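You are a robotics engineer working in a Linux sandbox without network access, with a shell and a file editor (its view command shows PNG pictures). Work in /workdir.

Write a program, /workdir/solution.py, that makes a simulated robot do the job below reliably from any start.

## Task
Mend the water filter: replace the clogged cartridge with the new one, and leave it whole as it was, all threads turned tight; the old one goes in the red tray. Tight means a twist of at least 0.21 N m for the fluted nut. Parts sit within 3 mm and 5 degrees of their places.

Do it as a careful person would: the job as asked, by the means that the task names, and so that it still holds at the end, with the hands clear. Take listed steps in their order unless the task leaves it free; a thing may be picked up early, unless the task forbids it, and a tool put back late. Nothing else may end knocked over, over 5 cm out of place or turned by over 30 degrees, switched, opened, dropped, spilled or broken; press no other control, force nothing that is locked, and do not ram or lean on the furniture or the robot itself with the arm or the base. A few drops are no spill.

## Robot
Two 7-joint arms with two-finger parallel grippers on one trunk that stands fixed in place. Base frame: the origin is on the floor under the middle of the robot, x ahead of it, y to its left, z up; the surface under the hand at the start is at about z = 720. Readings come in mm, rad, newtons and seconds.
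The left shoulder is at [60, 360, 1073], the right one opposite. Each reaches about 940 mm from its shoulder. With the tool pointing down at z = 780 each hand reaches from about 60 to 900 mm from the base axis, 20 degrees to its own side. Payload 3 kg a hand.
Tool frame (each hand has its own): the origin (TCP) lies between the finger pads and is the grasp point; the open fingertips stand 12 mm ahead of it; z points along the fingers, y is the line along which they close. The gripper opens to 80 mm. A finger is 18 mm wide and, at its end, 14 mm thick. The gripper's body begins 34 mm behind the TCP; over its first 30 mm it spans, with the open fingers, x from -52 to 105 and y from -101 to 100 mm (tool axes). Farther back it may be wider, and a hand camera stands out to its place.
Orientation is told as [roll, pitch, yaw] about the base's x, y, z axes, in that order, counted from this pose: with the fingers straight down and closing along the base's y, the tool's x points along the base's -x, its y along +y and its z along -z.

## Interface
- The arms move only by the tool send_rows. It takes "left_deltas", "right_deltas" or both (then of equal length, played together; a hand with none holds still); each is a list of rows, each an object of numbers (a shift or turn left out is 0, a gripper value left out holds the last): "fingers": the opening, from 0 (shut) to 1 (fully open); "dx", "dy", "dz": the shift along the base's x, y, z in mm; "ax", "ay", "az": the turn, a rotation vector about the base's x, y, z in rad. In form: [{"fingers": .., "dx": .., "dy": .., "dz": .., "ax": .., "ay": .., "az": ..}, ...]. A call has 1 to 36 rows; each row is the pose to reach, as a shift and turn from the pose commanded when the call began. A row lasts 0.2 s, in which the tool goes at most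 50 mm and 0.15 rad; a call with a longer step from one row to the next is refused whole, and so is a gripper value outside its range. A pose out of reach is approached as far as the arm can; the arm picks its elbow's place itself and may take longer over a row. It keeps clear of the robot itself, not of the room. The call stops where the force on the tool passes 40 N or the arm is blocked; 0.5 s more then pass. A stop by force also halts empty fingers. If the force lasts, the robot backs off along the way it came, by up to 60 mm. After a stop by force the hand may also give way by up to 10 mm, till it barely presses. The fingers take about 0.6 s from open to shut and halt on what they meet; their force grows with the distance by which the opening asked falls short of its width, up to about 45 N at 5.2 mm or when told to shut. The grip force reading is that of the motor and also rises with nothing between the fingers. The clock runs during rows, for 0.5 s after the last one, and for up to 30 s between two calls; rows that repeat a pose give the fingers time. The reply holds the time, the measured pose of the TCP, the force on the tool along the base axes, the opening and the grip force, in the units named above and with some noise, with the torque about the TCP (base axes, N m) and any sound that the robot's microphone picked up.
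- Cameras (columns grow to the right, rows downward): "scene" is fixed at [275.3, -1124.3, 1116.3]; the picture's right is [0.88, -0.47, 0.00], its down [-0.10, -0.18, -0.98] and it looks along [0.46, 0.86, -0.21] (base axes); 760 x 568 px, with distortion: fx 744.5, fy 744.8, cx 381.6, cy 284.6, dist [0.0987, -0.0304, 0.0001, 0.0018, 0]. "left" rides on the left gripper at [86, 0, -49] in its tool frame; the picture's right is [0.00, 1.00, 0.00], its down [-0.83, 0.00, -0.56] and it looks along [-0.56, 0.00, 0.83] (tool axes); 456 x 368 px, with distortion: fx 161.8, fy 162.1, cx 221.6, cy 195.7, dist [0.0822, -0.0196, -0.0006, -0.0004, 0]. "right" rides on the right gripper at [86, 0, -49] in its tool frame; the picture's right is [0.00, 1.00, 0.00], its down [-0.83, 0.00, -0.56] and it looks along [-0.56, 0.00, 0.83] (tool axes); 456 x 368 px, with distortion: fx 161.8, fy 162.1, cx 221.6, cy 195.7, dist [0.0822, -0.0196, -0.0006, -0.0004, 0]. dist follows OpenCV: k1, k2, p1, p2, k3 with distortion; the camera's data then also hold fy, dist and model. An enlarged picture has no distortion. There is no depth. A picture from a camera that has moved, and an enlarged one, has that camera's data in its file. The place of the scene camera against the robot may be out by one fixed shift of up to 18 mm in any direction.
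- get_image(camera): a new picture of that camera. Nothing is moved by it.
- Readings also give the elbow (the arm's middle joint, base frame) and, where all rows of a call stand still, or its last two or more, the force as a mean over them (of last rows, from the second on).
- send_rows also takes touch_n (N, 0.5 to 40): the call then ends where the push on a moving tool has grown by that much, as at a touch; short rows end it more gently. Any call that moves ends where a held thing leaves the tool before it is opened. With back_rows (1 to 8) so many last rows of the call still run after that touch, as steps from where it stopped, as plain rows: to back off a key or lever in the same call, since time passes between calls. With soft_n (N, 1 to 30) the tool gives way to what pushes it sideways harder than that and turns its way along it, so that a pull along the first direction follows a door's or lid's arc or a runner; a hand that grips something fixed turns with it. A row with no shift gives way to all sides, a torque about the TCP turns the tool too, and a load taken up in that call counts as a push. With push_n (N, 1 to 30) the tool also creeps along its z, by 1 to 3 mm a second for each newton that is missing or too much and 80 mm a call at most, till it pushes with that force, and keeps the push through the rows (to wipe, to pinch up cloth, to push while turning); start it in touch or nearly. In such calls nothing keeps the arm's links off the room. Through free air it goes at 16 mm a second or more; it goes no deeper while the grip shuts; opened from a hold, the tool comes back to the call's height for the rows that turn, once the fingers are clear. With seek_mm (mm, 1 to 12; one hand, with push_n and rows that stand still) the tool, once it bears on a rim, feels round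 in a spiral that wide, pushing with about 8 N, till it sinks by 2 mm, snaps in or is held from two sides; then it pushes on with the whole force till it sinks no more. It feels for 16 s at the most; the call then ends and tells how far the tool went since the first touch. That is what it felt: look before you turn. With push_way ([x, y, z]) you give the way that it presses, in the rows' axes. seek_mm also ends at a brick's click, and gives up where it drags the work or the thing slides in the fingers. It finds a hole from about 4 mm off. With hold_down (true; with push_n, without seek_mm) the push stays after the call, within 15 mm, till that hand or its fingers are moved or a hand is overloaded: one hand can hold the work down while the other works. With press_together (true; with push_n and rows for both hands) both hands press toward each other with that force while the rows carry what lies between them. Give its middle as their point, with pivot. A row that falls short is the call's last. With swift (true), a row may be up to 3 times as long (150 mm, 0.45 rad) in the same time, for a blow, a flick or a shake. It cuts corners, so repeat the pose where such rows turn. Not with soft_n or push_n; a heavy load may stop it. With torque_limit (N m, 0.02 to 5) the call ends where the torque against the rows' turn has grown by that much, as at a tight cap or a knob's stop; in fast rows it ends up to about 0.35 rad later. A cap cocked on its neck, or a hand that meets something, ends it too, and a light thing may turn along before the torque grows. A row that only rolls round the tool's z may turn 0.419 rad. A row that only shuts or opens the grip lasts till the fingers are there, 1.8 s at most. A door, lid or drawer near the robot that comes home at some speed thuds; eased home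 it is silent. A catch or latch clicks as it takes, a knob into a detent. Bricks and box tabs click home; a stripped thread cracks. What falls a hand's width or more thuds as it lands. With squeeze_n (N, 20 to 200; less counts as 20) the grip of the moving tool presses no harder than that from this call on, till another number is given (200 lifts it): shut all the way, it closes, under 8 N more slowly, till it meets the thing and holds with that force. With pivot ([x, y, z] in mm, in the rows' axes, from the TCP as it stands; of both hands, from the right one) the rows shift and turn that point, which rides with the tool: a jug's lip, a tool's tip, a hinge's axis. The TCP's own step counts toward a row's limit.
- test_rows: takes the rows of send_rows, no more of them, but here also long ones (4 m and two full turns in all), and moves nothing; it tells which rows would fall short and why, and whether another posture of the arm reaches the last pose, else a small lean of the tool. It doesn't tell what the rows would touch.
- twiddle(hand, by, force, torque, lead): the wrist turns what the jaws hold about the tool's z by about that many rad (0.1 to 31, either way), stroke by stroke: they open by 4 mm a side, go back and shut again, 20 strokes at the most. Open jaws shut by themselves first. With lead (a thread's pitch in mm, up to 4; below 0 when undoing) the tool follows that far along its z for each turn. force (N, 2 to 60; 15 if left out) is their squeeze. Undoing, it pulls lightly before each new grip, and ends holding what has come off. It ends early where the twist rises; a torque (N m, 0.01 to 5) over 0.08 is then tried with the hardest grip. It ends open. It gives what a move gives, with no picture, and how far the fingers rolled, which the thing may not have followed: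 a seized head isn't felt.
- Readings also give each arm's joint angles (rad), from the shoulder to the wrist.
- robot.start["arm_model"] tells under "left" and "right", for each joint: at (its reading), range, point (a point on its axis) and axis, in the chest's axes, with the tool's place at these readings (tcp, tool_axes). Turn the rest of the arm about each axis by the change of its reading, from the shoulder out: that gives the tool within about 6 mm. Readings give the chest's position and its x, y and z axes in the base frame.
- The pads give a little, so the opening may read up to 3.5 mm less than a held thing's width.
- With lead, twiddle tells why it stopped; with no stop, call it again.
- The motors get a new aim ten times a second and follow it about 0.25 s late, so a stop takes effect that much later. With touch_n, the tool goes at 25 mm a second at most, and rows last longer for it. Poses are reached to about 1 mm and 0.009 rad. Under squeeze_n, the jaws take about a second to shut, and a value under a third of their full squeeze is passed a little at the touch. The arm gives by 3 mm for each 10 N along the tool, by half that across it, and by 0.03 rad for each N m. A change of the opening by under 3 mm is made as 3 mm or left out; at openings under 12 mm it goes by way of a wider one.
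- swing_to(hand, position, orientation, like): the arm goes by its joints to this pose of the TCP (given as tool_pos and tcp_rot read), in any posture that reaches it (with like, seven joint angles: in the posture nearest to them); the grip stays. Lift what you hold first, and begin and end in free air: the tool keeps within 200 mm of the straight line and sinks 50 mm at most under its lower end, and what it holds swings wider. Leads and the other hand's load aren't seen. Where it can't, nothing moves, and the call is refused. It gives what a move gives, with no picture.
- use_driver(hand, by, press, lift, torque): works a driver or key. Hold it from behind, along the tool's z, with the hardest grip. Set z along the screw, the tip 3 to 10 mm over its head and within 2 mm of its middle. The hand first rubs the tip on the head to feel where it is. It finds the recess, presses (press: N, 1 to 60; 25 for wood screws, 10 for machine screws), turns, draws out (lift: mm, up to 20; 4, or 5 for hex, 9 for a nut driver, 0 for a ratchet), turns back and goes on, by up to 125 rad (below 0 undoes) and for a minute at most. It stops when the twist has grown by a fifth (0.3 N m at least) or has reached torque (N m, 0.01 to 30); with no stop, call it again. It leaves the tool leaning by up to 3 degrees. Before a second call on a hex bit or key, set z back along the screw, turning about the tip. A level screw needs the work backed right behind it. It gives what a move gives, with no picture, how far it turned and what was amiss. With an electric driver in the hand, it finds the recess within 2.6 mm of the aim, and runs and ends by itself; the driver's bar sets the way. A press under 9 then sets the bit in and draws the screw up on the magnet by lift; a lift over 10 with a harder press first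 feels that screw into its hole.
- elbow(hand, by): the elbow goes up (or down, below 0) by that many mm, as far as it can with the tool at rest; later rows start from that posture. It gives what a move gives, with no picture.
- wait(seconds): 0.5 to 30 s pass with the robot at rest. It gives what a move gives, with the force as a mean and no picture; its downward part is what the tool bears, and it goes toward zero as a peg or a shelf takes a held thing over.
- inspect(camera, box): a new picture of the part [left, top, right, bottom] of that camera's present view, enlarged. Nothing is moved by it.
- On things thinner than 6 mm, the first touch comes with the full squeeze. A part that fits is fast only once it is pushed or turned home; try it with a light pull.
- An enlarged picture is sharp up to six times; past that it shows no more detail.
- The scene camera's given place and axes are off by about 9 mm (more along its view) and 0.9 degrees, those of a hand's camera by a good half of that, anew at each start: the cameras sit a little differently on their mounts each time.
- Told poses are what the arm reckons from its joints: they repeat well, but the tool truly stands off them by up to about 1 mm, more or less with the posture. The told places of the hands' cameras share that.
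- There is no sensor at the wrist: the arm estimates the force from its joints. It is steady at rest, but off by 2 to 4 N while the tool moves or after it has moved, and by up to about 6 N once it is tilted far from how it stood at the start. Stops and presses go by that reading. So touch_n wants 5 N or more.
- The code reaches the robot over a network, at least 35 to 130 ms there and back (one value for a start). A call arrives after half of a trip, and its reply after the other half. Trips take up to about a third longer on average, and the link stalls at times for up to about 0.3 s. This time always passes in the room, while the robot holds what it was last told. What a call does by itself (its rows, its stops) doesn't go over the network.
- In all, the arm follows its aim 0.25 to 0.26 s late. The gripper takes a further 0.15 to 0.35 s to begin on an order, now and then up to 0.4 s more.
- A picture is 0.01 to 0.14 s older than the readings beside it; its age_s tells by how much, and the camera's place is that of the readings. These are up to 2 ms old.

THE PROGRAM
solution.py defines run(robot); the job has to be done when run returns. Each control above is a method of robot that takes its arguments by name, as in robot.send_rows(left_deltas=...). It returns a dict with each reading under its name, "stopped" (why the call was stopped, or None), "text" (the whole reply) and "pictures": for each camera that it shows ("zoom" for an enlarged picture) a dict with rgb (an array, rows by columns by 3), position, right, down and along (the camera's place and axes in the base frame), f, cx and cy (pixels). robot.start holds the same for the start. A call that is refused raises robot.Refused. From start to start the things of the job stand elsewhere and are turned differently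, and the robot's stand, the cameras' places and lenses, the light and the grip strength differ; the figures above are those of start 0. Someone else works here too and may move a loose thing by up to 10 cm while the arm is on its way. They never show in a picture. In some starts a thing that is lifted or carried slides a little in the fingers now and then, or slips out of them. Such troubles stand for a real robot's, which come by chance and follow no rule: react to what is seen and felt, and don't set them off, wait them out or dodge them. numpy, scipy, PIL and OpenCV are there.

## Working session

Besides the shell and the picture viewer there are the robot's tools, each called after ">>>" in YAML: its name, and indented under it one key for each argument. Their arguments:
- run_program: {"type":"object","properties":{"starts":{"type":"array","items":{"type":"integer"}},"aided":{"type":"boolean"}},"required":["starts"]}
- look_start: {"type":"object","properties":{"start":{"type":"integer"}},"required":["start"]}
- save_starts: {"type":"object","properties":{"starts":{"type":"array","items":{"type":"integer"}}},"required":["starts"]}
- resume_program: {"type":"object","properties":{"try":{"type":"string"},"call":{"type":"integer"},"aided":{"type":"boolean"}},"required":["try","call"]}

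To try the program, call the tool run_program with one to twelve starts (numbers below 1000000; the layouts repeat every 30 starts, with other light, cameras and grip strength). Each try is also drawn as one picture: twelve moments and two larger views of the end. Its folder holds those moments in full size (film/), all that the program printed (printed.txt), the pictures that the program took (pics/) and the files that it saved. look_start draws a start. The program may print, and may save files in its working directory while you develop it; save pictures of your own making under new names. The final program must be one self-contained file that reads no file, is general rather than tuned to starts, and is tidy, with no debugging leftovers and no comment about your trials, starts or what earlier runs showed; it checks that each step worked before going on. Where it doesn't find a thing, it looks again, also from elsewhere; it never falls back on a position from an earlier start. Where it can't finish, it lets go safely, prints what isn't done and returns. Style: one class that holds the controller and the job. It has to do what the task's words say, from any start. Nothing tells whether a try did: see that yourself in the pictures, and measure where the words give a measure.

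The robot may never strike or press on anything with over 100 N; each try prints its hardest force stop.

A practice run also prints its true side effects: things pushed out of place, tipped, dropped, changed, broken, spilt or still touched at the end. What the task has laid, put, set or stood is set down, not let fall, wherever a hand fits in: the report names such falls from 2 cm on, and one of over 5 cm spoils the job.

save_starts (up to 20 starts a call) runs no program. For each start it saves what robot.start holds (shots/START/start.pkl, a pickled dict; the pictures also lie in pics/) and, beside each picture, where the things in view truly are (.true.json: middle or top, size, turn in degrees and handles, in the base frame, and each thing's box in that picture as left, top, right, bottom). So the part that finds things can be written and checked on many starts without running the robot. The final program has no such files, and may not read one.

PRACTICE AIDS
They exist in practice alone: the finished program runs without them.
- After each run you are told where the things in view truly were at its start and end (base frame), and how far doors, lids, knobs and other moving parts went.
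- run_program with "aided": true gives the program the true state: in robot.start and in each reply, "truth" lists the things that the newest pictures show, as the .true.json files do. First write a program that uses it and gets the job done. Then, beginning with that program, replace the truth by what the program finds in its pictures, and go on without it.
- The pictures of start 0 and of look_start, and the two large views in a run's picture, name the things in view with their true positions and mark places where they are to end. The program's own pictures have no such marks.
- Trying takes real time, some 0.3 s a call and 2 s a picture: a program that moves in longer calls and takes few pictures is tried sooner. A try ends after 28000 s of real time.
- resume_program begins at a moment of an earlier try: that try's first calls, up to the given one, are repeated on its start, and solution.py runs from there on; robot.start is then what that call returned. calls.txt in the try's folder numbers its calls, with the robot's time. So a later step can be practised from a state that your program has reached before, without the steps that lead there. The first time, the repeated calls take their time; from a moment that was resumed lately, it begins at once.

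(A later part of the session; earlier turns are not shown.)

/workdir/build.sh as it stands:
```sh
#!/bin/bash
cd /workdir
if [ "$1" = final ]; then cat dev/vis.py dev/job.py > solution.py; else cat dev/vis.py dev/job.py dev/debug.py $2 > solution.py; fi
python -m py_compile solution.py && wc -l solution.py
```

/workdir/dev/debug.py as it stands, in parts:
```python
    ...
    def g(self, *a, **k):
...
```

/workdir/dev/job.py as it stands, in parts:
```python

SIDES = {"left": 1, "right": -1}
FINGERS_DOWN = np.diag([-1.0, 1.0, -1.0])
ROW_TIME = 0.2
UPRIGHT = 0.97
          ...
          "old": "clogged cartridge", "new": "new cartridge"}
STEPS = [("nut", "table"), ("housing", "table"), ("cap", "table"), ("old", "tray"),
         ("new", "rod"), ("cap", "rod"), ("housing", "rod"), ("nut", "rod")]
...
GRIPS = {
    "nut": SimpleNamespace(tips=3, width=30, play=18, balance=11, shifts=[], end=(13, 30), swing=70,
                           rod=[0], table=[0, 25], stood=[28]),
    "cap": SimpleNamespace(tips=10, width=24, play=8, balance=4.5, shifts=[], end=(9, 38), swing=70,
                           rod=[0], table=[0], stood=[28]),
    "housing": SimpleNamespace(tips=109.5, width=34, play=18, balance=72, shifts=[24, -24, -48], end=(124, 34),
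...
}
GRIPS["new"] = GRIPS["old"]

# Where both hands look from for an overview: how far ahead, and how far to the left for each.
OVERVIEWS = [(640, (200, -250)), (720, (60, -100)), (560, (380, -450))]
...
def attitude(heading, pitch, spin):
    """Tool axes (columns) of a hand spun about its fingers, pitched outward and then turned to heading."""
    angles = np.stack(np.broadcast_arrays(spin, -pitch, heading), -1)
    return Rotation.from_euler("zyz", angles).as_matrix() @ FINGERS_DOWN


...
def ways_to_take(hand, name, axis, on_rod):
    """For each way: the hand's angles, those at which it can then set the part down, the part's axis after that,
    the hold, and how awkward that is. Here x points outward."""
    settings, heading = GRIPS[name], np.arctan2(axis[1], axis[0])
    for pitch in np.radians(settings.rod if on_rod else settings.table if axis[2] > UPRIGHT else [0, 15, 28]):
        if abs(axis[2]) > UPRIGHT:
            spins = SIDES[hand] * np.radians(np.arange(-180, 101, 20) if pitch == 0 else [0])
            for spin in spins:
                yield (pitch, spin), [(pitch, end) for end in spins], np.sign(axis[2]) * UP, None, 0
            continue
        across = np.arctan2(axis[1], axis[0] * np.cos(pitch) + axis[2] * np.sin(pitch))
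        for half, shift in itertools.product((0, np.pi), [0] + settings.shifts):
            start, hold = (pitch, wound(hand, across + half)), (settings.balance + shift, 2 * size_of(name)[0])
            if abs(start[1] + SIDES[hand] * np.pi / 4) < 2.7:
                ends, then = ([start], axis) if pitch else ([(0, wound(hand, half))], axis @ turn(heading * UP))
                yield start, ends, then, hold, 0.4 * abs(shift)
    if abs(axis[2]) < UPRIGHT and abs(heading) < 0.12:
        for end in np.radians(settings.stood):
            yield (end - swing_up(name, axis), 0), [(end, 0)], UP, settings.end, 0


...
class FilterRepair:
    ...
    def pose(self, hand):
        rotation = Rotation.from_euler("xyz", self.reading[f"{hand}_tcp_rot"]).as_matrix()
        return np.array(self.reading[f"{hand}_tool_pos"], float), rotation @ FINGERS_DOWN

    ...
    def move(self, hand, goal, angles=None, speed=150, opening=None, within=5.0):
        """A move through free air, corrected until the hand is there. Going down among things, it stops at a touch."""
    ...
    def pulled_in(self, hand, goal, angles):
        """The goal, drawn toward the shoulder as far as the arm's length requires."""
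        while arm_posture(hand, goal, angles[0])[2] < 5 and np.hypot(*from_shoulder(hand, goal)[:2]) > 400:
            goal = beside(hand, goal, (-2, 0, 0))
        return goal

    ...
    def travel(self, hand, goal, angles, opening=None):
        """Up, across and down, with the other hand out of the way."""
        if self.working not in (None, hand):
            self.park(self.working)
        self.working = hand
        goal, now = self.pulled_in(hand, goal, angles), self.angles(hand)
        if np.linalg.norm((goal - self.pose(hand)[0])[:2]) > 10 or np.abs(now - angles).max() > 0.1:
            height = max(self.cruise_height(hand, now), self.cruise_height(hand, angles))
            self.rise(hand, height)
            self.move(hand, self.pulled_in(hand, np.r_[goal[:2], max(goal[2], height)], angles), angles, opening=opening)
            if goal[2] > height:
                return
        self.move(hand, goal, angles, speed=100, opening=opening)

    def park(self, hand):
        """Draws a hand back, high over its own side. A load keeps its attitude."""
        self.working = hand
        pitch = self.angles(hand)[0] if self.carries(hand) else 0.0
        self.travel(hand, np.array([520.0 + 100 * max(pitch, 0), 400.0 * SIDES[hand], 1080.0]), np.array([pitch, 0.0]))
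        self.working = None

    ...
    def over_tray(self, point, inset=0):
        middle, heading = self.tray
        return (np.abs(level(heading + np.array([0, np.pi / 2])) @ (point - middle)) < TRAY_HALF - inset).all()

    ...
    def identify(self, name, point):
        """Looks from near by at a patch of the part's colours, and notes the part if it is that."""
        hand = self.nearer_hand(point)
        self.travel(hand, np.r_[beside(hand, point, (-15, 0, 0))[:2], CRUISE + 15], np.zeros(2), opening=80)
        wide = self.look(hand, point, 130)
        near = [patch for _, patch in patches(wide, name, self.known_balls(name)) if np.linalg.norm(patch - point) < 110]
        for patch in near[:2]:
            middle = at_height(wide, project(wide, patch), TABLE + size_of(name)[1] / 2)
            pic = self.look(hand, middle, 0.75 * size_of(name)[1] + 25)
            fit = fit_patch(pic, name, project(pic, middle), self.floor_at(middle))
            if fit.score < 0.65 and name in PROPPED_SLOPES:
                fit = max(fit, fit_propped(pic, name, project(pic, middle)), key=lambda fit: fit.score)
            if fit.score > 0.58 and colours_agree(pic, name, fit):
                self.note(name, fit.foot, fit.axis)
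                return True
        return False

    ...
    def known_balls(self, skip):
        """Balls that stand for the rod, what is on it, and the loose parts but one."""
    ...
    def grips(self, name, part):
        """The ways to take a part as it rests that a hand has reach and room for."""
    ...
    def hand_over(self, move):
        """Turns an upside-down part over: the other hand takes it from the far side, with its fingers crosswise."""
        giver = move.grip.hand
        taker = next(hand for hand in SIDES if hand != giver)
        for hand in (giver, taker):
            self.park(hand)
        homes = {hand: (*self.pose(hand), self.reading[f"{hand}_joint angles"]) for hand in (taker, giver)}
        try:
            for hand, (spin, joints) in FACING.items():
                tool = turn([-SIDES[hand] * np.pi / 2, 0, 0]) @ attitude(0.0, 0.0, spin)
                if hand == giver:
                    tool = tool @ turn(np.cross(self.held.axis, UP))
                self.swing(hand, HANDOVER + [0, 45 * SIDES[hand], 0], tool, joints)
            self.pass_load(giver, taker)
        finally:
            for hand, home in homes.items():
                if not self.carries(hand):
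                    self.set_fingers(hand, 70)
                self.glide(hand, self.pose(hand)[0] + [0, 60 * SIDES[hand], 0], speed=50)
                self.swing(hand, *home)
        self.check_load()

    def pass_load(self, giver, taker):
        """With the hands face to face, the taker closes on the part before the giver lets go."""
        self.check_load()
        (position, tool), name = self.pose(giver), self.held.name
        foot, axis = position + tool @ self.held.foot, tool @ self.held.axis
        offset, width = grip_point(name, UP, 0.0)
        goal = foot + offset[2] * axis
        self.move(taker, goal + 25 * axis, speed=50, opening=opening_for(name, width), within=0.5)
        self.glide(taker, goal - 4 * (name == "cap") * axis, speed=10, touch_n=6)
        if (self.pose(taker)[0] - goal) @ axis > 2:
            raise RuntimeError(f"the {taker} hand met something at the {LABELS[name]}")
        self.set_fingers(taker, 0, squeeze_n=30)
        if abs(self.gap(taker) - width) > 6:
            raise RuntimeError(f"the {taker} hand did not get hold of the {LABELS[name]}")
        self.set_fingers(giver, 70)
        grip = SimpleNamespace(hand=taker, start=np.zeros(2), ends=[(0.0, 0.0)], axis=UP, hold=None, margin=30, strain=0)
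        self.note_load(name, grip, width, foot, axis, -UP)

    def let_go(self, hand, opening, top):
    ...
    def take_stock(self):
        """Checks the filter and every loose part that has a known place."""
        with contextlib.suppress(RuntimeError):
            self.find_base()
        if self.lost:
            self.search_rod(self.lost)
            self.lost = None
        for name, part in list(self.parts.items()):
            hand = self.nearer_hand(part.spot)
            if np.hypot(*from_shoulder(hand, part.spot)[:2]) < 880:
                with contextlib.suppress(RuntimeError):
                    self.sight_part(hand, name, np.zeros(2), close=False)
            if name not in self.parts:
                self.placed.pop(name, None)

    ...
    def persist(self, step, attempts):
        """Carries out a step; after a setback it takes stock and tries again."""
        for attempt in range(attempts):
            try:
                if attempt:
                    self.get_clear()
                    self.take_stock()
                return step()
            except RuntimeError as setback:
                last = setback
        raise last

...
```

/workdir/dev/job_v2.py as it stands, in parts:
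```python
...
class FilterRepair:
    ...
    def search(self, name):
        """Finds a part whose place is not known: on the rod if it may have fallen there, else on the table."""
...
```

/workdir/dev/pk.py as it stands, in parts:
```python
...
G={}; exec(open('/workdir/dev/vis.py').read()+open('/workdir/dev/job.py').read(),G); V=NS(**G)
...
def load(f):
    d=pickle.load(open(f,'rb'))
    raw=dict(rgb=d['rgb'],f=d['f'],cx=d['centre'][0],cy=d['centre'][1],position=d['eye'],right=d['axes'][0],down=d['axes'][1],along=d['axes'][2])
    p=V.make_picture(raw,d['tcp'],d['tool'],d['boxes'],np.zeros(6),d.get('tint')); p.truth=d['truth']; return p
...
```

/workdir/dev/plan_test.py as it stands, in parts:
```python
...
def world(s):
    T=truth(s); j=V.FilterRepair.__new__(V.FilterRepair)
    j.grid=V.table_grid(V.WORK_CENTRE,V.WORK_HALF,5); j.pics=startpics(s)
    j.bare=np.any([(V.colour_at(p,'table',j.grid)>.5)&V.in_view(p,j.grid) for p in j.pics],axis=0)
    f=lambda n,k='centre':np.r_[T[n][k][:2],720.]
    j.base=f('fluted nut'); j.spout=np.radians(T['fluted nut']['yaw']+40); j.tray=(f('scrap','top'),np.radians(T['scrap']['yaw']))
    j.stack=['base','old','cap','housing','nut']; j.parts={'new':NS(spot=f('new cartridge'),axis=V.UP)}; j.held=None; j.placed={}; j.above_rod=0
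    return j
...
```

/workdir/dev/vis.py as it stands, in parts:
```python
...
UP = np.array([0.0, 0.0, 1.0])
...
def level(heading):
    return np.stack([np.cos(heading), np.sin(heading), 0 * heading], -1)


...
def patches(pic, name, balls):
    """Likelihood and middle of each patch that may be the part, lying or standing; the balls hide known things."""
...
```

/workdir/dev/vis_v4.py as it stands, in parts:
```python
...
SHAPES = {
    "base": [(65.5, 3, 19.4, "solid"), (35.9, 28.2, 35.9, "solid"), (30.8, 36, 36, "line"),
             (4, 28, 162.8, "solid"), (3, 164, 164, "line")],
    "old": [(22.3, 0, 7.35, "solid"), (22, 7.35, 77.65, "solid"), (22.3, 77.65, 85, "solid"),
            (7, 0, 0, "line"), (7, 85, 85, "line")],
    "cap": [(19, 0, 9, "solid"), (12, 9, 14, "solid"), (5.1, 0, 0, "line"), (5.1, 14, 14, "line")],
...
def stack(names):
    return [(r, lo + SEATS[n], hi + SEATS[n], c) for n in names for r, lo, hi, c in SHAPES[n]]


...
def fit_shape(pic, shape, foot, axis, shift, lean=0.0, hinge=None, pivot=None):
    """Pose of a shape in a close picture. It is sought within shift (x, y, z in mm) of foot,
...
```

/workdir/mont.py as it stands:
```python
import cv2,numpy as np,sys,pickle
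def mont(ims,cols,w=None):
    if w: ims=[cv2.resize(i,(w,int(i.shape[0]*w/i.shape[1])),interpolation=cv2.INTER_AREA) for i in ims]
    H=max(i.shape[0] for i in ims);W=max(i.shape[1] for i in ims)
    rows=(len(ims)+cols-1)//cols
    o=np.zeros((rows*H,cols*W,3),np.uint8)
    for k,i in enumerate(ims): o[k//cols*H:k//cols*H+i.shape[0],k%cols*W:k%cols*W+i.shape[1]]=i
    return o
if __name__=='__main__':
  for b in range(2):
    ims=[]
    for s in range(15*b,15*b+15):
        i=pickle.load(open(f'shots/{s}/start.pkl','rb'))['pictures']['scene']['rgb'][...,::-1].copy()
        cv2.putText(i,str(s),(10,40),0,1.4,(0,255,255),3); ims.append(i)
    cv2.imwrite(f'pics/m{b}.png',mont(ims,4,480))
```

>>> run_program:
  starts: [55]

```text
start 55: the program ran to its end; ended at 10 s after 20 calls; force stops 0; side effects: none; picture: runs/020_start55/film.png
truly, at the start (base frame, mm): water filter base middle [751.0, -14.0, 802.0], turned -137.0 degrees; new cartridge middle [683.0, 230.0, 762.0], turned 148.0 degrees; sealing cap middle [757.0, 9.0, 840.0], turned -137.0 degrees; clear filter housing middle [757.0, 9.0, 810.0], turned -137.0 degrees; fluted nut middle [757.0, 9.0, 880.0], turned -137.0 degrees; clogged cartridge middle [757.0, 9.0, 790.0], turned -137.0 degrees; scrap top [695.0, -276.0, 724.0], turned -78.0 degrees; red tray middle [695.0, -276.0, 735.0], turned -78.0 degrees
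truly, at the end (base frame, mm): water filter base middle [751.0, -14.0, 802.0], turned -137.0 degrees; new cartridge middle [683.0, 230.0, 762.0], turned 148.0 degrees; sealing cap middle [757.0, 9.0, 840.0], turned -137.0 degrees; clear filter housing middle [757.0, 9.0, 810.0], turned -137.0 degrees; fluted nut middle [757.0, 9.0, 880.0], turned -137.0 degrees; clogged cartridge middle [757.0, 9.0, 790.0], turned -137.0 degrees; scrap top [695.0, -276.0, 724.0], turned -78.0 degrees; red tray middle [695.0, -276.0, 735.0], turned -78.0 degrees
right (520, 100, 920) every row is in reach
right (520, 200, 920) every row is in reach
right (520, 280, 920) right hand would fall short: row 10 (row 10: the arm would meet the other arm; short by 31.0 mm and 0.035 rad; no clear posture reaches the last pose from here; it does w
right (520, 280, 780) every row is in reach
right (620, 200, 920) every row is in reach
right (620, 200, 780) every row is in reach
right (700, 100, 920) every row is in reach
[-0.396, -0.34, -0.497, 2.367, -0.176, 1.086, 0.14] [11.1, 382.1, 1395.0]
right (520, 100, 920) every row is in reach
right (520, 200, 920) every row is in reach
right (520, 280, 920) every row is in reach
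right (520, 280, 780) every row is in reach
right (620, 200, 920) every row is in reach
right (620, 200, 780) every row is in reach
right (700, 100, 920) every row is in reach
right (450, 350, 920) right hand would fall short: row 10 (row 10: the arm is stretched; short by 7.0 mm and 0.0 rad; no clear posture reaches the last pose from here; it does with the tool tu
```

```bash
cd /workdir && python - <<'E'
import cv2,numpy as np,glob
ims=[cv2.resize(cv2.imread(sorted(glob.glob(f'shots/{s}/pics/*scene.png'))[0]),(380,284)) for s in range(0,30,2)][:15]
cv2.imwrite('/tmp/a.png',np.vstack([np.hstack(ims[i:i+5]) for i in (0,5,10)]))
E
```

```text
(no output)
```

View /tmp/a.png

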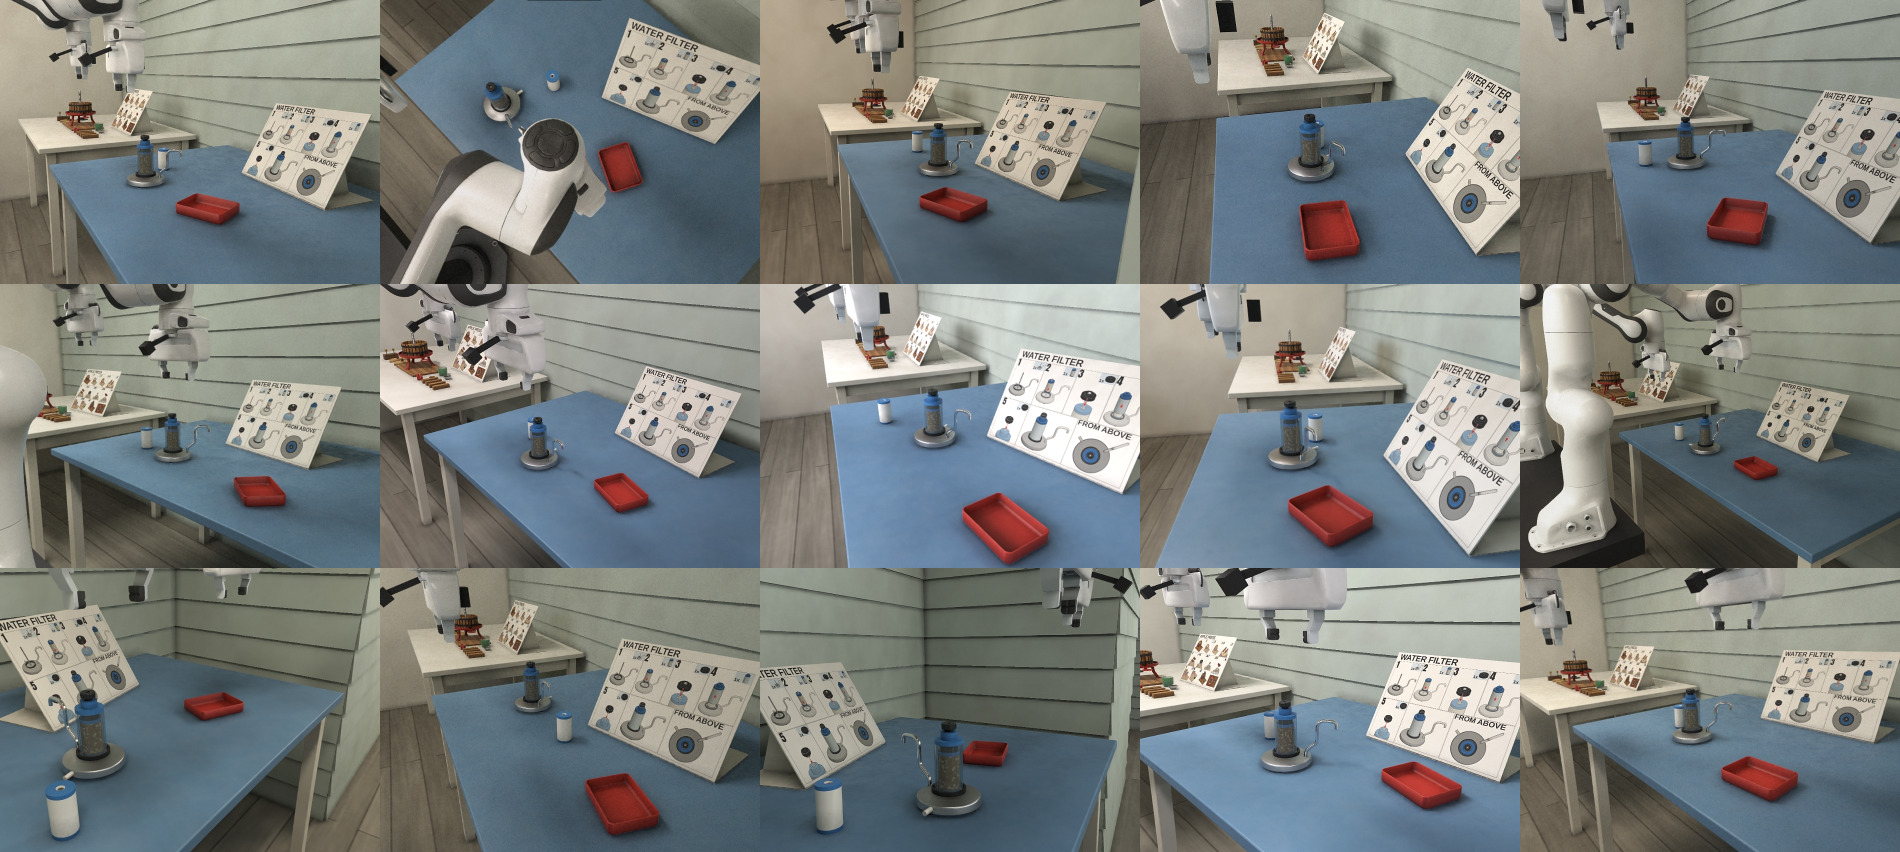

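```bash
cd /workdir/dev && python - <<'E'
s=open('job.py').read()
s=s.replace('''        if self.working not in (None, hand):
            self.park(self.working)
        self.working = hand
''','''        idle = OTHER[hand]
        if self.working == idle or SIDES[idle] * (self.pose(idle)[0][1] - goal[1]) < 250:
            self.park(idle, max(400.0, SIDES[idle] * goal[1] + 320))
        self.working = hand
''')
s=s.replace('''    def park(self, hand):
        """Draws a hand back, high over its own side. A load keeps its attitude."""''','''    def park(self, hand, aside=400.0):
        """Draws a hand back, high over its own side. A load keeps its attitude."""''')
s=s.replace('''400.0 * SIDES[hand], 1080.0]''','''aside * SIDES[hand], 1080.0]''')
s=s.replace('''        taker = next(hand for hand in SIDES if hand != giver)
''','''        taker = OTHER[giver]
''')
s=s.replace('''SIDES = {"left": 1, "right": -1}
''','''SIDES = {"left": 1, "right": -1}
OTHER = {"left": "right", "right": "left"}
''')
s=s.replace("if axis[2] > UPRIGHT else [0, 15, 28]):","if axis[2] > UPRIGHT else FALLEN_PITCHES):")
s=s.replace('''GRIPS["new"] = GRIPS["old"]
''','''GRIPS["new"] = GRIPS["old"]
FALLEN_PITCHES = [0, 15, 28]
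''')
open('job.py','w').write(s)
E
cat > cov.py <<'E'
from plan_test import *
import pk
rng=np.random.default_rng(1)
sets={'0,15,28':[0,15,28],'0,5,10,16,28':[0,5,10,16,28],'+40':[0,5,10,16,28,40]}
j=world(2); j.stack=['base']; 
j.parts={'new':NS(spot=np.array([856.,206,720]),axis=V.level(np.radians(60)))}
for k,v in sets.items():
    pk.G['FALLEN_PITCHES']=v
    print(k,[(g.hand,np.degrees(g.start).round(),g.hold,round(g.margin,1)) for g in j.grips('new',j.parts['new'])])
for name in('new','housing','nut'):
  cnt={k:0 for k in sets}; n=0
  for s in range(0,30,3):
    j=world(s); j.stack=['base']
    for _ in range(25):
        r=rng.uniform(110,220); a=rng.uniform(0,7); spot=j.base+r*V.level(a)
        if not 520<spot[0]<900 or j.over_tray(spot,-50): continue
        ax=V.level(rng.uniform(0,7)); 
        if name=='nut': ax=[V.UP,-V.UP,(ax+V.UP)/2**.5][rng.integers(3)]
        j.parts={name:NS(spot=spot,axis=ax)}; n+=1
        for k,v in sets.items():
            pk.G['FALLEN_PITCHES']=v
            cnt[k]+=any(True for g in j.grips(name,j.parts[name]))
  print(name,n,cnt)
E
python cov.py
```

```text
0,15,28 []
0,5,10,16,28 [('left', array([ 5., 71.]), (26, 44.6), np.float64(14.6)), ('left', array([ 5., 71.]), (10, 44.6), np.float64(16.5)), ('left', array([   5., -109.]), (26, 44.6), np.float64(14.6)), ('left', array([   5., -109.]), (10, 44.6), np.float64(16.5)), ('left', array([10., 71.]), (58, 44.6), np.float64(0.0)), ('left', array([10., 71.]), (74, 44.6), np.float64(4.6)), ('left', array([10., 71.]), (10, 44.6), np.float64(1.8)), ('left', array([  10., -109.]), (58, 44.6), np.float64(0.0)), ('left', array([  10., -109.]), (74, 44.6), np.float64(4.6)), ('left', array([  10., -109.]), (10, 44.6), np.float64(1.8))]
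+40 [('left', array([ 5., 71.]), (26, 44.6), np.float64(14.6)), ('left', array([ 5., 71.]), (10, 44.6), np.float64(16.5)), ('left', array([   5., -109.]), (26, 44.6), np.float64(14.6)), ('left', array([   5., -109.]), (10, 44.6), np.float64(16.5)), ('left', array([10., 71.]), (58, 44.6), np.float64(0.0)), ('left', array([10., 71.]), (74, 44.6), np.float64(4.6)), ('left', array([10., 71.]), (10, 44.6), np.float64(1.8)), ('left', array([  10., -109.]), (58, 44.6), np.float64(0.0)), ('left', array([  10., -109.]), (74, 44.6), np.float64(4.6)), ('left', array([  10., -109.]), (10, 44.6), np.float64(1.8))]
new 194 {'0,15,28': 154, '0,5,10,16,28': 155, '+40': 155}
housing 199 {'0,15,28': 170, '0,5,10,16,28': 173, '+40': 174}
nut 199 {'0,15,28': 144, '0,5,10,16,28': 145, '+40': 145}
```

```bash
cd /workdir && sed -i 's/^FALLEN_PITCHES = .*/FALLEN_PITCHES = [0, 5, 10, 16, 28]/' dev/job.py && cat > /tmp/extra.py <<'E'


def run(robot):
    print(robot.start.get("text", "")[:600])
    for cam in ("left", "scene"):
        r = robot.get_image(camera=cam)
        cv2.imwrite(f"v_{cam}.png", r["pictures"][cam]["rgb"][..., ::-1])
        print([(t["name"], t.get("centre"), t.get("tilt")) for t in r["truth"]])
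E
./build.sh x /tmp/extra.py; sed -n 150,158p runs/019_start55/calls.txt
```

```text
1627 solution.py
150 441.8 s send_rows
151 442.8 s send_rows
152 445.8 s send_rows
153 447.6 s send_rows
154 449.2 s send_rows
155 452.7 s send_rows
156 456.7 s send_rows
157 459.5 s send_rows
158 461.1 s send_rows
```

>>> resume_program:
  try: "019_start55"
  call: 156
  aided: true

```text
start 55: the program ran to its end; ended at 457 s after 2 calls; force stops 0; side effects: wf housing was dropped, not set down; picture: runs/021_start55/film.png
truly, at the start (base frame, mm): water filter base middle [751.0, -14.0, 802.0], turned -137.0 degrees; new cartridge middle [683.0, 230.0, 762.0], turned 148.0 degrees; sealing cap middle [757.0, 9.0, 840.0], turned -137.0 degrees; clear filter housing middle [757.0, 9.0, 810.0], turned -137.0 degrees; fluted nut middle [757.0, 9.0, 880.0], turned -137.0 degrees; clogged cartridge middle [757.0, 9.0, 790.0], turned -137.0 degrees; scrap top [695.0, -276.0, 724.0], turned -78.0 degrees; red tray middle [695.0, -276.0, 735.0], turned -78.0 degrees
truly, at the end (base frame, mm): water filter base middle [751.0, -14.0, 802.0], turned -137.0 degrees; new cartridge middle [683.0, 230.0, 762.0], turned 148.0 degrees; sealing cap middle [757.0, 9.0, 840.0], turned -137.0 degrees; clear filter housing middle [526.0, 282.0, 749.0], turned 119.0 degrees; fluted nut middle [615.0, 4.0, 728.0], turned -145.0 degrees; clogged cartridge middle [757.0, 9.0, 790.0], turned -137.0 degrees; scrap top [695.0, -276.0, 724.0], turned -78.0 degrees; red tray middle [695.0, -276.0, 735.0], turned -78.0 degrees
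clock: 456.7
left_tool_pos: [638.1, 340.8, 952.3]
left_tcp_rot: [-0.002, 0.002, -2.856]
left_ft_force: [0.4, -0.2, -0.9]
left_mean force: [0.06, -0.38, -0.84]
left_ft_torque: [0.14, 0.17, 0.36]
left_finger_gap: 70.0
left_grasp_force: 0.1
left_joint angles: [-0.469, 0.269, 0.52, 2.086, -0.183, 0.829, -2.697]
left_elbow: [214.9, 393.1, 1359.1]
right_tool_pos: [520.3, -400.0, 1080.6]
right_tcp_rot: [0.007, 0.0, -0.086]
right_ft_force: [-0.4, -1.2, 0.4]
right_mean force: [-0.37, -1.2, 0.23]
right_ft_torque: [0.17, 0.11, 0.11]
right_finger_gap: 80.0
right_grasp_force: 0.0
right_joint angles: [-0.25
[('water filter base', [751.0, -14.0, 802.0], 0), ('new cartridge', [683.0, 230.0, 762.0], 0), ('sealing cap', [757.0, 9.0, 840.0], 0), ('clear filter housing', [528.0, 278.0, 749.0], 90), ('fluted nut', [615.0, 4.0, 728.0], 0), ('clogged cartridge', [757.0, 9.0, 790.0], 0), ('scrap', None, None), ('red tray', [695.0, -276.0, 735.0], 0)]
[('water filter base', [751.0, -14.0, 802.0], 0), ('new cartridge', [683.0, 230.0, 762.0], 0), ('sealing cap', [757.0, 9.0, 840.0], 0), ('clear filter housing', [526.0, 281.0, 749.0], 90), ('fluted nut', [615.0, 4.0, 728.0], 0), ('clogged cartridge', [757.0, 9.0, 790.0], 0), ('scrap', None, None), ('red tray', [695.0, -276.0, 735.0], 0)]
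```

```bash
cd /workdir && grep -n "FALLEN_PITCHES\|OTHER\b\|EDGE_TRUST" dev/job.py dev/vis.py && awk 'length>120{print FILENAME": "FNR": "length}' dev/vis.py dev/job.py; ./build.sh final; python -m pyflakes solution.py 2>&1 | head; grep -n "def set_fingers" -B12 -A14 dev/job.py; ls runs | tail -3
```

```text
dev/job.py:4:OTHER = {"left": "right", "right": "left"}
dev/job.py:35:FALLEN_PITCHES = [0, 5, 10, 16, 28]
dev/job.py:166:    for pitch in np.radians(settings.rod if on_rod else settings.table if axis[2] > UPRIGHT else FALLEN_PITCHES):
dev/job.py:322:        idle = OTHER[hand]
dev/job.py:823:        taker = OTHER[giver]
dev/vis.py:26:EDGE_TRUST = {"fluted": 0.03, "clear": 0.4}
dev/vis.py:107:        trust += [EDGE_TRUST.get(kind, 1.0)] * (sum(map(len, points)) - len(trust))
dev/job.py: 330: 121
dev/job.py: 511: 121
dev/job.py: 857: 121
1490 solution.py
python3.13: No module named pyflakes
283-            if height < 2 or "left the tool" in (stopped or ""):
284-                break
285-        return height
286-
287-    def swing(self, hand, position, tool, joints):
288-        """Goes by the joints to a pose, in the posture nearest to the given one."""
289-        orientation = Rotation.from_matrix(tool @ FINGERS_DOWN).as_euler("xyz").tolist()
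290-        stopped = self.call("swing_to", hand=hand, position=position.tolist(), orientation=orientation,
291-                            like=joints)["stopped"]
292-        if stopped:
293-            raise RuntimeError(f"a swing of the {hand} hand failed ({stopped})")
294-
295:    def set_fingers(self, hand, opening, **limits):
296-        self.call("send_rows", **{f"{hand}_deltas": [{"fingers": opening / 80}] * 2}, **limits)
297-
298-    def carries(self, hand):
299-        return self.held is not None and self.held.grip.hand == hand
300-
301-    def cruise_height(self, hand, angles):
302-        """Height at which the hand and its load pass over everything."""
303-        hang = hand_hang(angles, 80)
304-        if self.carries(hand):
305-            tool = attitude(0.0, *angles) @ self.trim(hand)
306-            hang = max(hang, depth_below(self.held.name, tool @ self.held.axis) - tool[2] @ self.held.foot)
307-        return CRUISE + self.above_rod + hang
308-
309-    def pulled_in(self, hand, goal, angles):
019_start65
020_start55
021_start55
```

```bash
cd /workdir/dev && cat > hs7.py <<'E'
from pk import *
import re,os
from multiprocessing import Pool
G2={}; exec(open('/workdir/dev/vis_v4.py').read(),G2); W=NS(**G2)
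C=[]
for lg in sorted(glob.glob('/workdir/runs/01[5689]*/log.txt')):
    d=os.path.dirname(lg); L=open(lg).read().split('\n'); seen=set(); first=0
    for i,l in enumerate(L):
        m=re.search(r'fit p(\d+) (housing|stack) foot \[(.*?)\] d \[(.*?)\] lean ([\d.]+) score ([\d.]+)',l)
        if not m or m[1] in seen or not os.path.exists(f'{d}/p{m[1]}.pkl'): continue
        f,dd=(np.array(m[k].split(),float) for k in (3,4)); lean,sc=float(m[5]),float(m[6])
        if m[2]=='housing' and lean==0 and sc>.5 and f[2]<752 and 'gauge' not in L[i+1]: C.append((d,m[1],'stand' if f[2]<730 else 'seat',f-dd)); seen.add(m[1])
        elif m[2]=='housing' and 85<lean<95 and sc>.58 and f[2]<752: C.append((d,m[1],'lie',f)); seen.add(m[1])
        elif m[2]=='stack' and not first and lean==0: first=1; C.append((d,m[1],'stack',f-dd))
def one(c):
    d,n,kind,f=c
    p=load(f'{d}/p{n}.pkl'); o=[]
    for M in (W,V):
        if kind=='stack': fit=M.fit_shape(p,M.stack(['base','old','cap','housing','nut']),f,V.UP,(8,8,1))
        elif kind=='seat': fit=M.fit_shape(p,M.SHAPES['housing'],f,V.UP,(3,3,7.5))
        elif kind=='stand': fit=M.fit_shape(p,M.SHAPES['housing'],f,V.UP,(8,8,2))
        else: fit=max((M.fit_shape(p,M.SHAPES['housing'],f,V.level(h),(3,3,3),.27,V.UP,f) for h in np.radians(np.arange(0,360,30))),key=lambda x:x.score)
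        o.append(fit)
    return kind,os.path.basename(d),n,o[0].score,o[1].score,np.linalg.norm(o[0].foot-o[1].foot)
with Pool(2) as P: R=P.map(one,C)
np.set_printoptions(precision=2)
for k in('stack','seat','stand','lie'):
    A=np.array([r[3:] for r in R if r[0]==k]); print(k,len(A),'median',np.median(A,0),'min',A.min(0),'p5',np.percentile(A,5,axis=0),'maxd',A[:,2].max().round(2))
for r in R:
    if r[5]>.6 or r[4]<.56: print(r)
E
python hs7.py
```

```text
stack 48 median [0.67 0.66 0.01] min [0.6  0.58 0.  ] p5 [0.62 0.61 0.01] maxd 0.06
seat 81 median [0.78 0.77 0.03] min [0.68 0.68 0.  ] p5 [0.7  0.7  0.01] maxd 0.15
stand 191 median [0.76 0.77 0.05] min [0.62 0.63 0.  ] p5 [0.68 0.69 0.02] maxd 0.15
lie 26 median [0.68 0.7  0.14] min [0.6  0.58 0.02] p5 [0.62 0.63 0.03] maxd 3.0
('lie', '016_start23', '189', np.float64(0.6335166752070724), np.float64(0.6342495638335136), np.float64(2.2606485046424925))
('lie', '016_start23', '208', np.float64(0.6250433349682617), np.float64(0.6419117927964234), np.float64(2.1393671503634253))
('lie', '016_start23', '248', np.float64(0.6303844947791742), np.float64(0.6255123637599428), np.float64(2.5736593474976974))
('lie', '016_start23', '288', np.float64(0.6189898378113489), np.float64(0.6338851056906973), np.float64(2.9954006521937893))
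('lie', '018_start49', '184', np.float64(0.7560883237587271), np.float64(0.7393909114412963), np.float64(1.3882722431076484))
('lie', '018_start50', '179', np.float64(0.7544259873512028), np.float64(0.7071215060399605), np.float64(1.3599649094288995))
('lie', '019_start55', '188', np.float64(0.5991168233933819), np.float64(0.5803517315584887), np.float64(1.4989116932904323))
```

```bash
cd /workdir/dev && python - <<'E'
s=open('job.py').read()
s=s.replace('''            self.move(hand, self.pulled_in(hand, np.r_[goal[:2], max(goal[2], height)], angles), angles, opening=opening)
''','''            over = self.pulled_in(hand, np.r_[goal[:2], max(goal[2], height)], angles)
            self.move(hand, over, angles, opening=opening)
''')
s=s.replace('''        near = [patch for _, patch in patches(wide, name, self.known_balls(name)) if np.linalg.norm(patch - point) < 110]
        for patch in near[:2]:
''','''        leads = patches(wide, name, self.known_balls(name))
        for patch in [patch for _, patch in leads if np.linalg.norm(patch - point) < 110][:2]:
''')
s=s.replace('''        grip = SimpleNamespace(hand=taker, start=np.zeros(2), ends=[(0.0, 0.0)], axis=UP, hold=None, margin=30, strain=0)
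''','''        grip = SimpleNamespace(hand=taker, start=np.zeros(2), ends=[(0.0, 0.0)], axis=UP, hold=None,
                               margin=30, strain=0)
''')
s=s.replace("contextlib.suppress(RuntimeError)","contextlib.suppress(*SETBACKS)").replace("except RuntimeError as setback","except SETBACKS as setback")
s=s.replace('''STEPS = [("nut", "table")''','''# What counts as a step gone wrong: a failed check, or a picture that can't be made sense of.
SETBACKS = (RuntimeError, ValueError, cv2.error)
STEPS = [("nut", "table")''')
open('job.py','w').write(s)
s=open('vis.py').read()
if not s.startswith('"""'):
    s='"""Swaps the cartridge of a water filter. Lengths are in mm and angles in rad, unless stated otherwise."""\n\n'+s
open('vis.py','w').write(s)
E
awk 'length>120{print FILENAME": "FNR": "length}' vis.py job.py; cd ..; ./build.sh final; python - <<'E'
import ast,re
src=open('/workdir/solution.py').read(); t=ast.parse(src)
names=[n.name for n in ast.walk(t) if isinstance(n,ast.FunctionDef)]+[x.id for n in t.body if isinstance(n,ast.Assign) for tt in n.targets for x in ast.walk(tt) if isinstance(x,ast.Name)]
print('used once:',[n for n in set(names) if len(re.findall(r'\b'+n+r'\b',src))<2])
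E
grep -h posture runs/019_start6[0-4]/log.txt runs/019_start35/log.txt | cut -c1-150 | head -20; cd dev; python plan_test.py | cut -c1-200 | grep -c FAIL
```

```text
1496 solution.py
used once: ['__init__']
[24s #18]    posture left [-0.054, 0.731, 0.618, 1.421, -0.438, 1.134, -2.389] [720.2, 79.3, 960.0] [323.2, 326.1, 1262.9]
[50s #32]    posture right [0.199, 0.986, 0.677, 0.995, -0.567, 1.321, -2.409] [716.3, 50.9, 960.1] [343.1, -250.0, 1193.9]
[24s #18]    posture left [-0.017, 0.709, 0.674, 1.487, -0.463, 1.112, -2.37] [680.3, 23.3, 959.8] [315.0, 313.0, 1271.3]
[51s #32]    posture right [-0.024, 0.815, 0.775, 1.375, -0.583, 1.18, -2.327] [689.5, -0.1, 959.5] [332.0, -309.0, 1247.0]
[59s #37]    posture right [0.445, 0.487, 0.042, 2.005, -0.548, -0.061, 0.475] [661.8, 17.8, 950.2] [258.0, -262.0, 1314.2]
[274s #58]    posture right [0.099, 0.948, 0.66, 1.213, -0.579, 1.161, -3.416] [715.0, 13.9, 908.3] [348.0, -281.0, 1204.0]
[275s #59]    posture right [0.098, 0.941, 0.661, 1.211, -0.578, 1.169, -3.417] [714.7, 14.0, 913.3] [347.1, -281.0, 1206.0]
[26s #18]    posture left [-0.408, 0.431, 0.635, 1.878, -0.302, 0.932, -2.424] [677.6, 252.4, 959.6] [255.9, 390.9, 1332.1]
[53s #32]    posture right [0.529, 1.108, 0.586, 0.709, -0.522, 1.422, -2.473] [636.6, 187.4, 959.5] [308.0, -161.9, 1152.1]
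[22s #17]    posture right [0.003, 0.773, 0.611, 1.347, -0.452, 1.155, -2.396] [722.9, -51.6, 960.3] [328.9, -311.8, 1252.0]
[50s #31]    posture left [0.185, 0.953, 0.609, 1.023, -0.506, 1.297, -2.417] [729.1, -25.0, 960.0] [343.2, 259.0, 1200.9]
[267s #56]    posture right [0.066, 0.962, 0.599, 1.152, -0.536, 1.169, -3.259] [753.4, -39.8, 908.9] [355.0, -294.0, 1198.1]
[268s #57]    posture right [0.065, 0.956, 0.6, 1.15, -0.532, 1.175, -3.26] [753.3, -39.9, 912.9] [353.9, -293.9, 1198.9]
[573s #211]    posture left [0.798, -0.309, -1.011, 2.487, -1.293, 0.112, 1.028] [598.2, 400.6, 1079.5] [71.9, 447.9, 1386.9]
[26s #18]    posture left [0.014, 0.81, 0.607, 1.283, -0.461, 1.192, -2.4] [732.9, 54.9, 959.7] [335.1, 309.1, 1241.9]
[24s #18]    posture left [-0.253, 0.555, 0.606, 1.689, -0.361, 1.019, -2.407] [704.7, 189.0, 960.1] [289.0, 371.0, 1306.0]
0
```

```bash
cd /workdir && cat > /tmp/cfg.py <<'E'

_SEED, _RATE, _MAX = 2, 0.2, 3
_BIAS = {}
_DROPS = {32: {("new", "on"): (2, 0.0085)}, 53: {("nut", "off"): (1, 0.88)}}
_MOVES = {}
E
cat /tmp/cfg.py dev/hook.py > /tmp/extra.py; ./build.sh x /tmp/extra.py
```

```text
1722 solution.py
```

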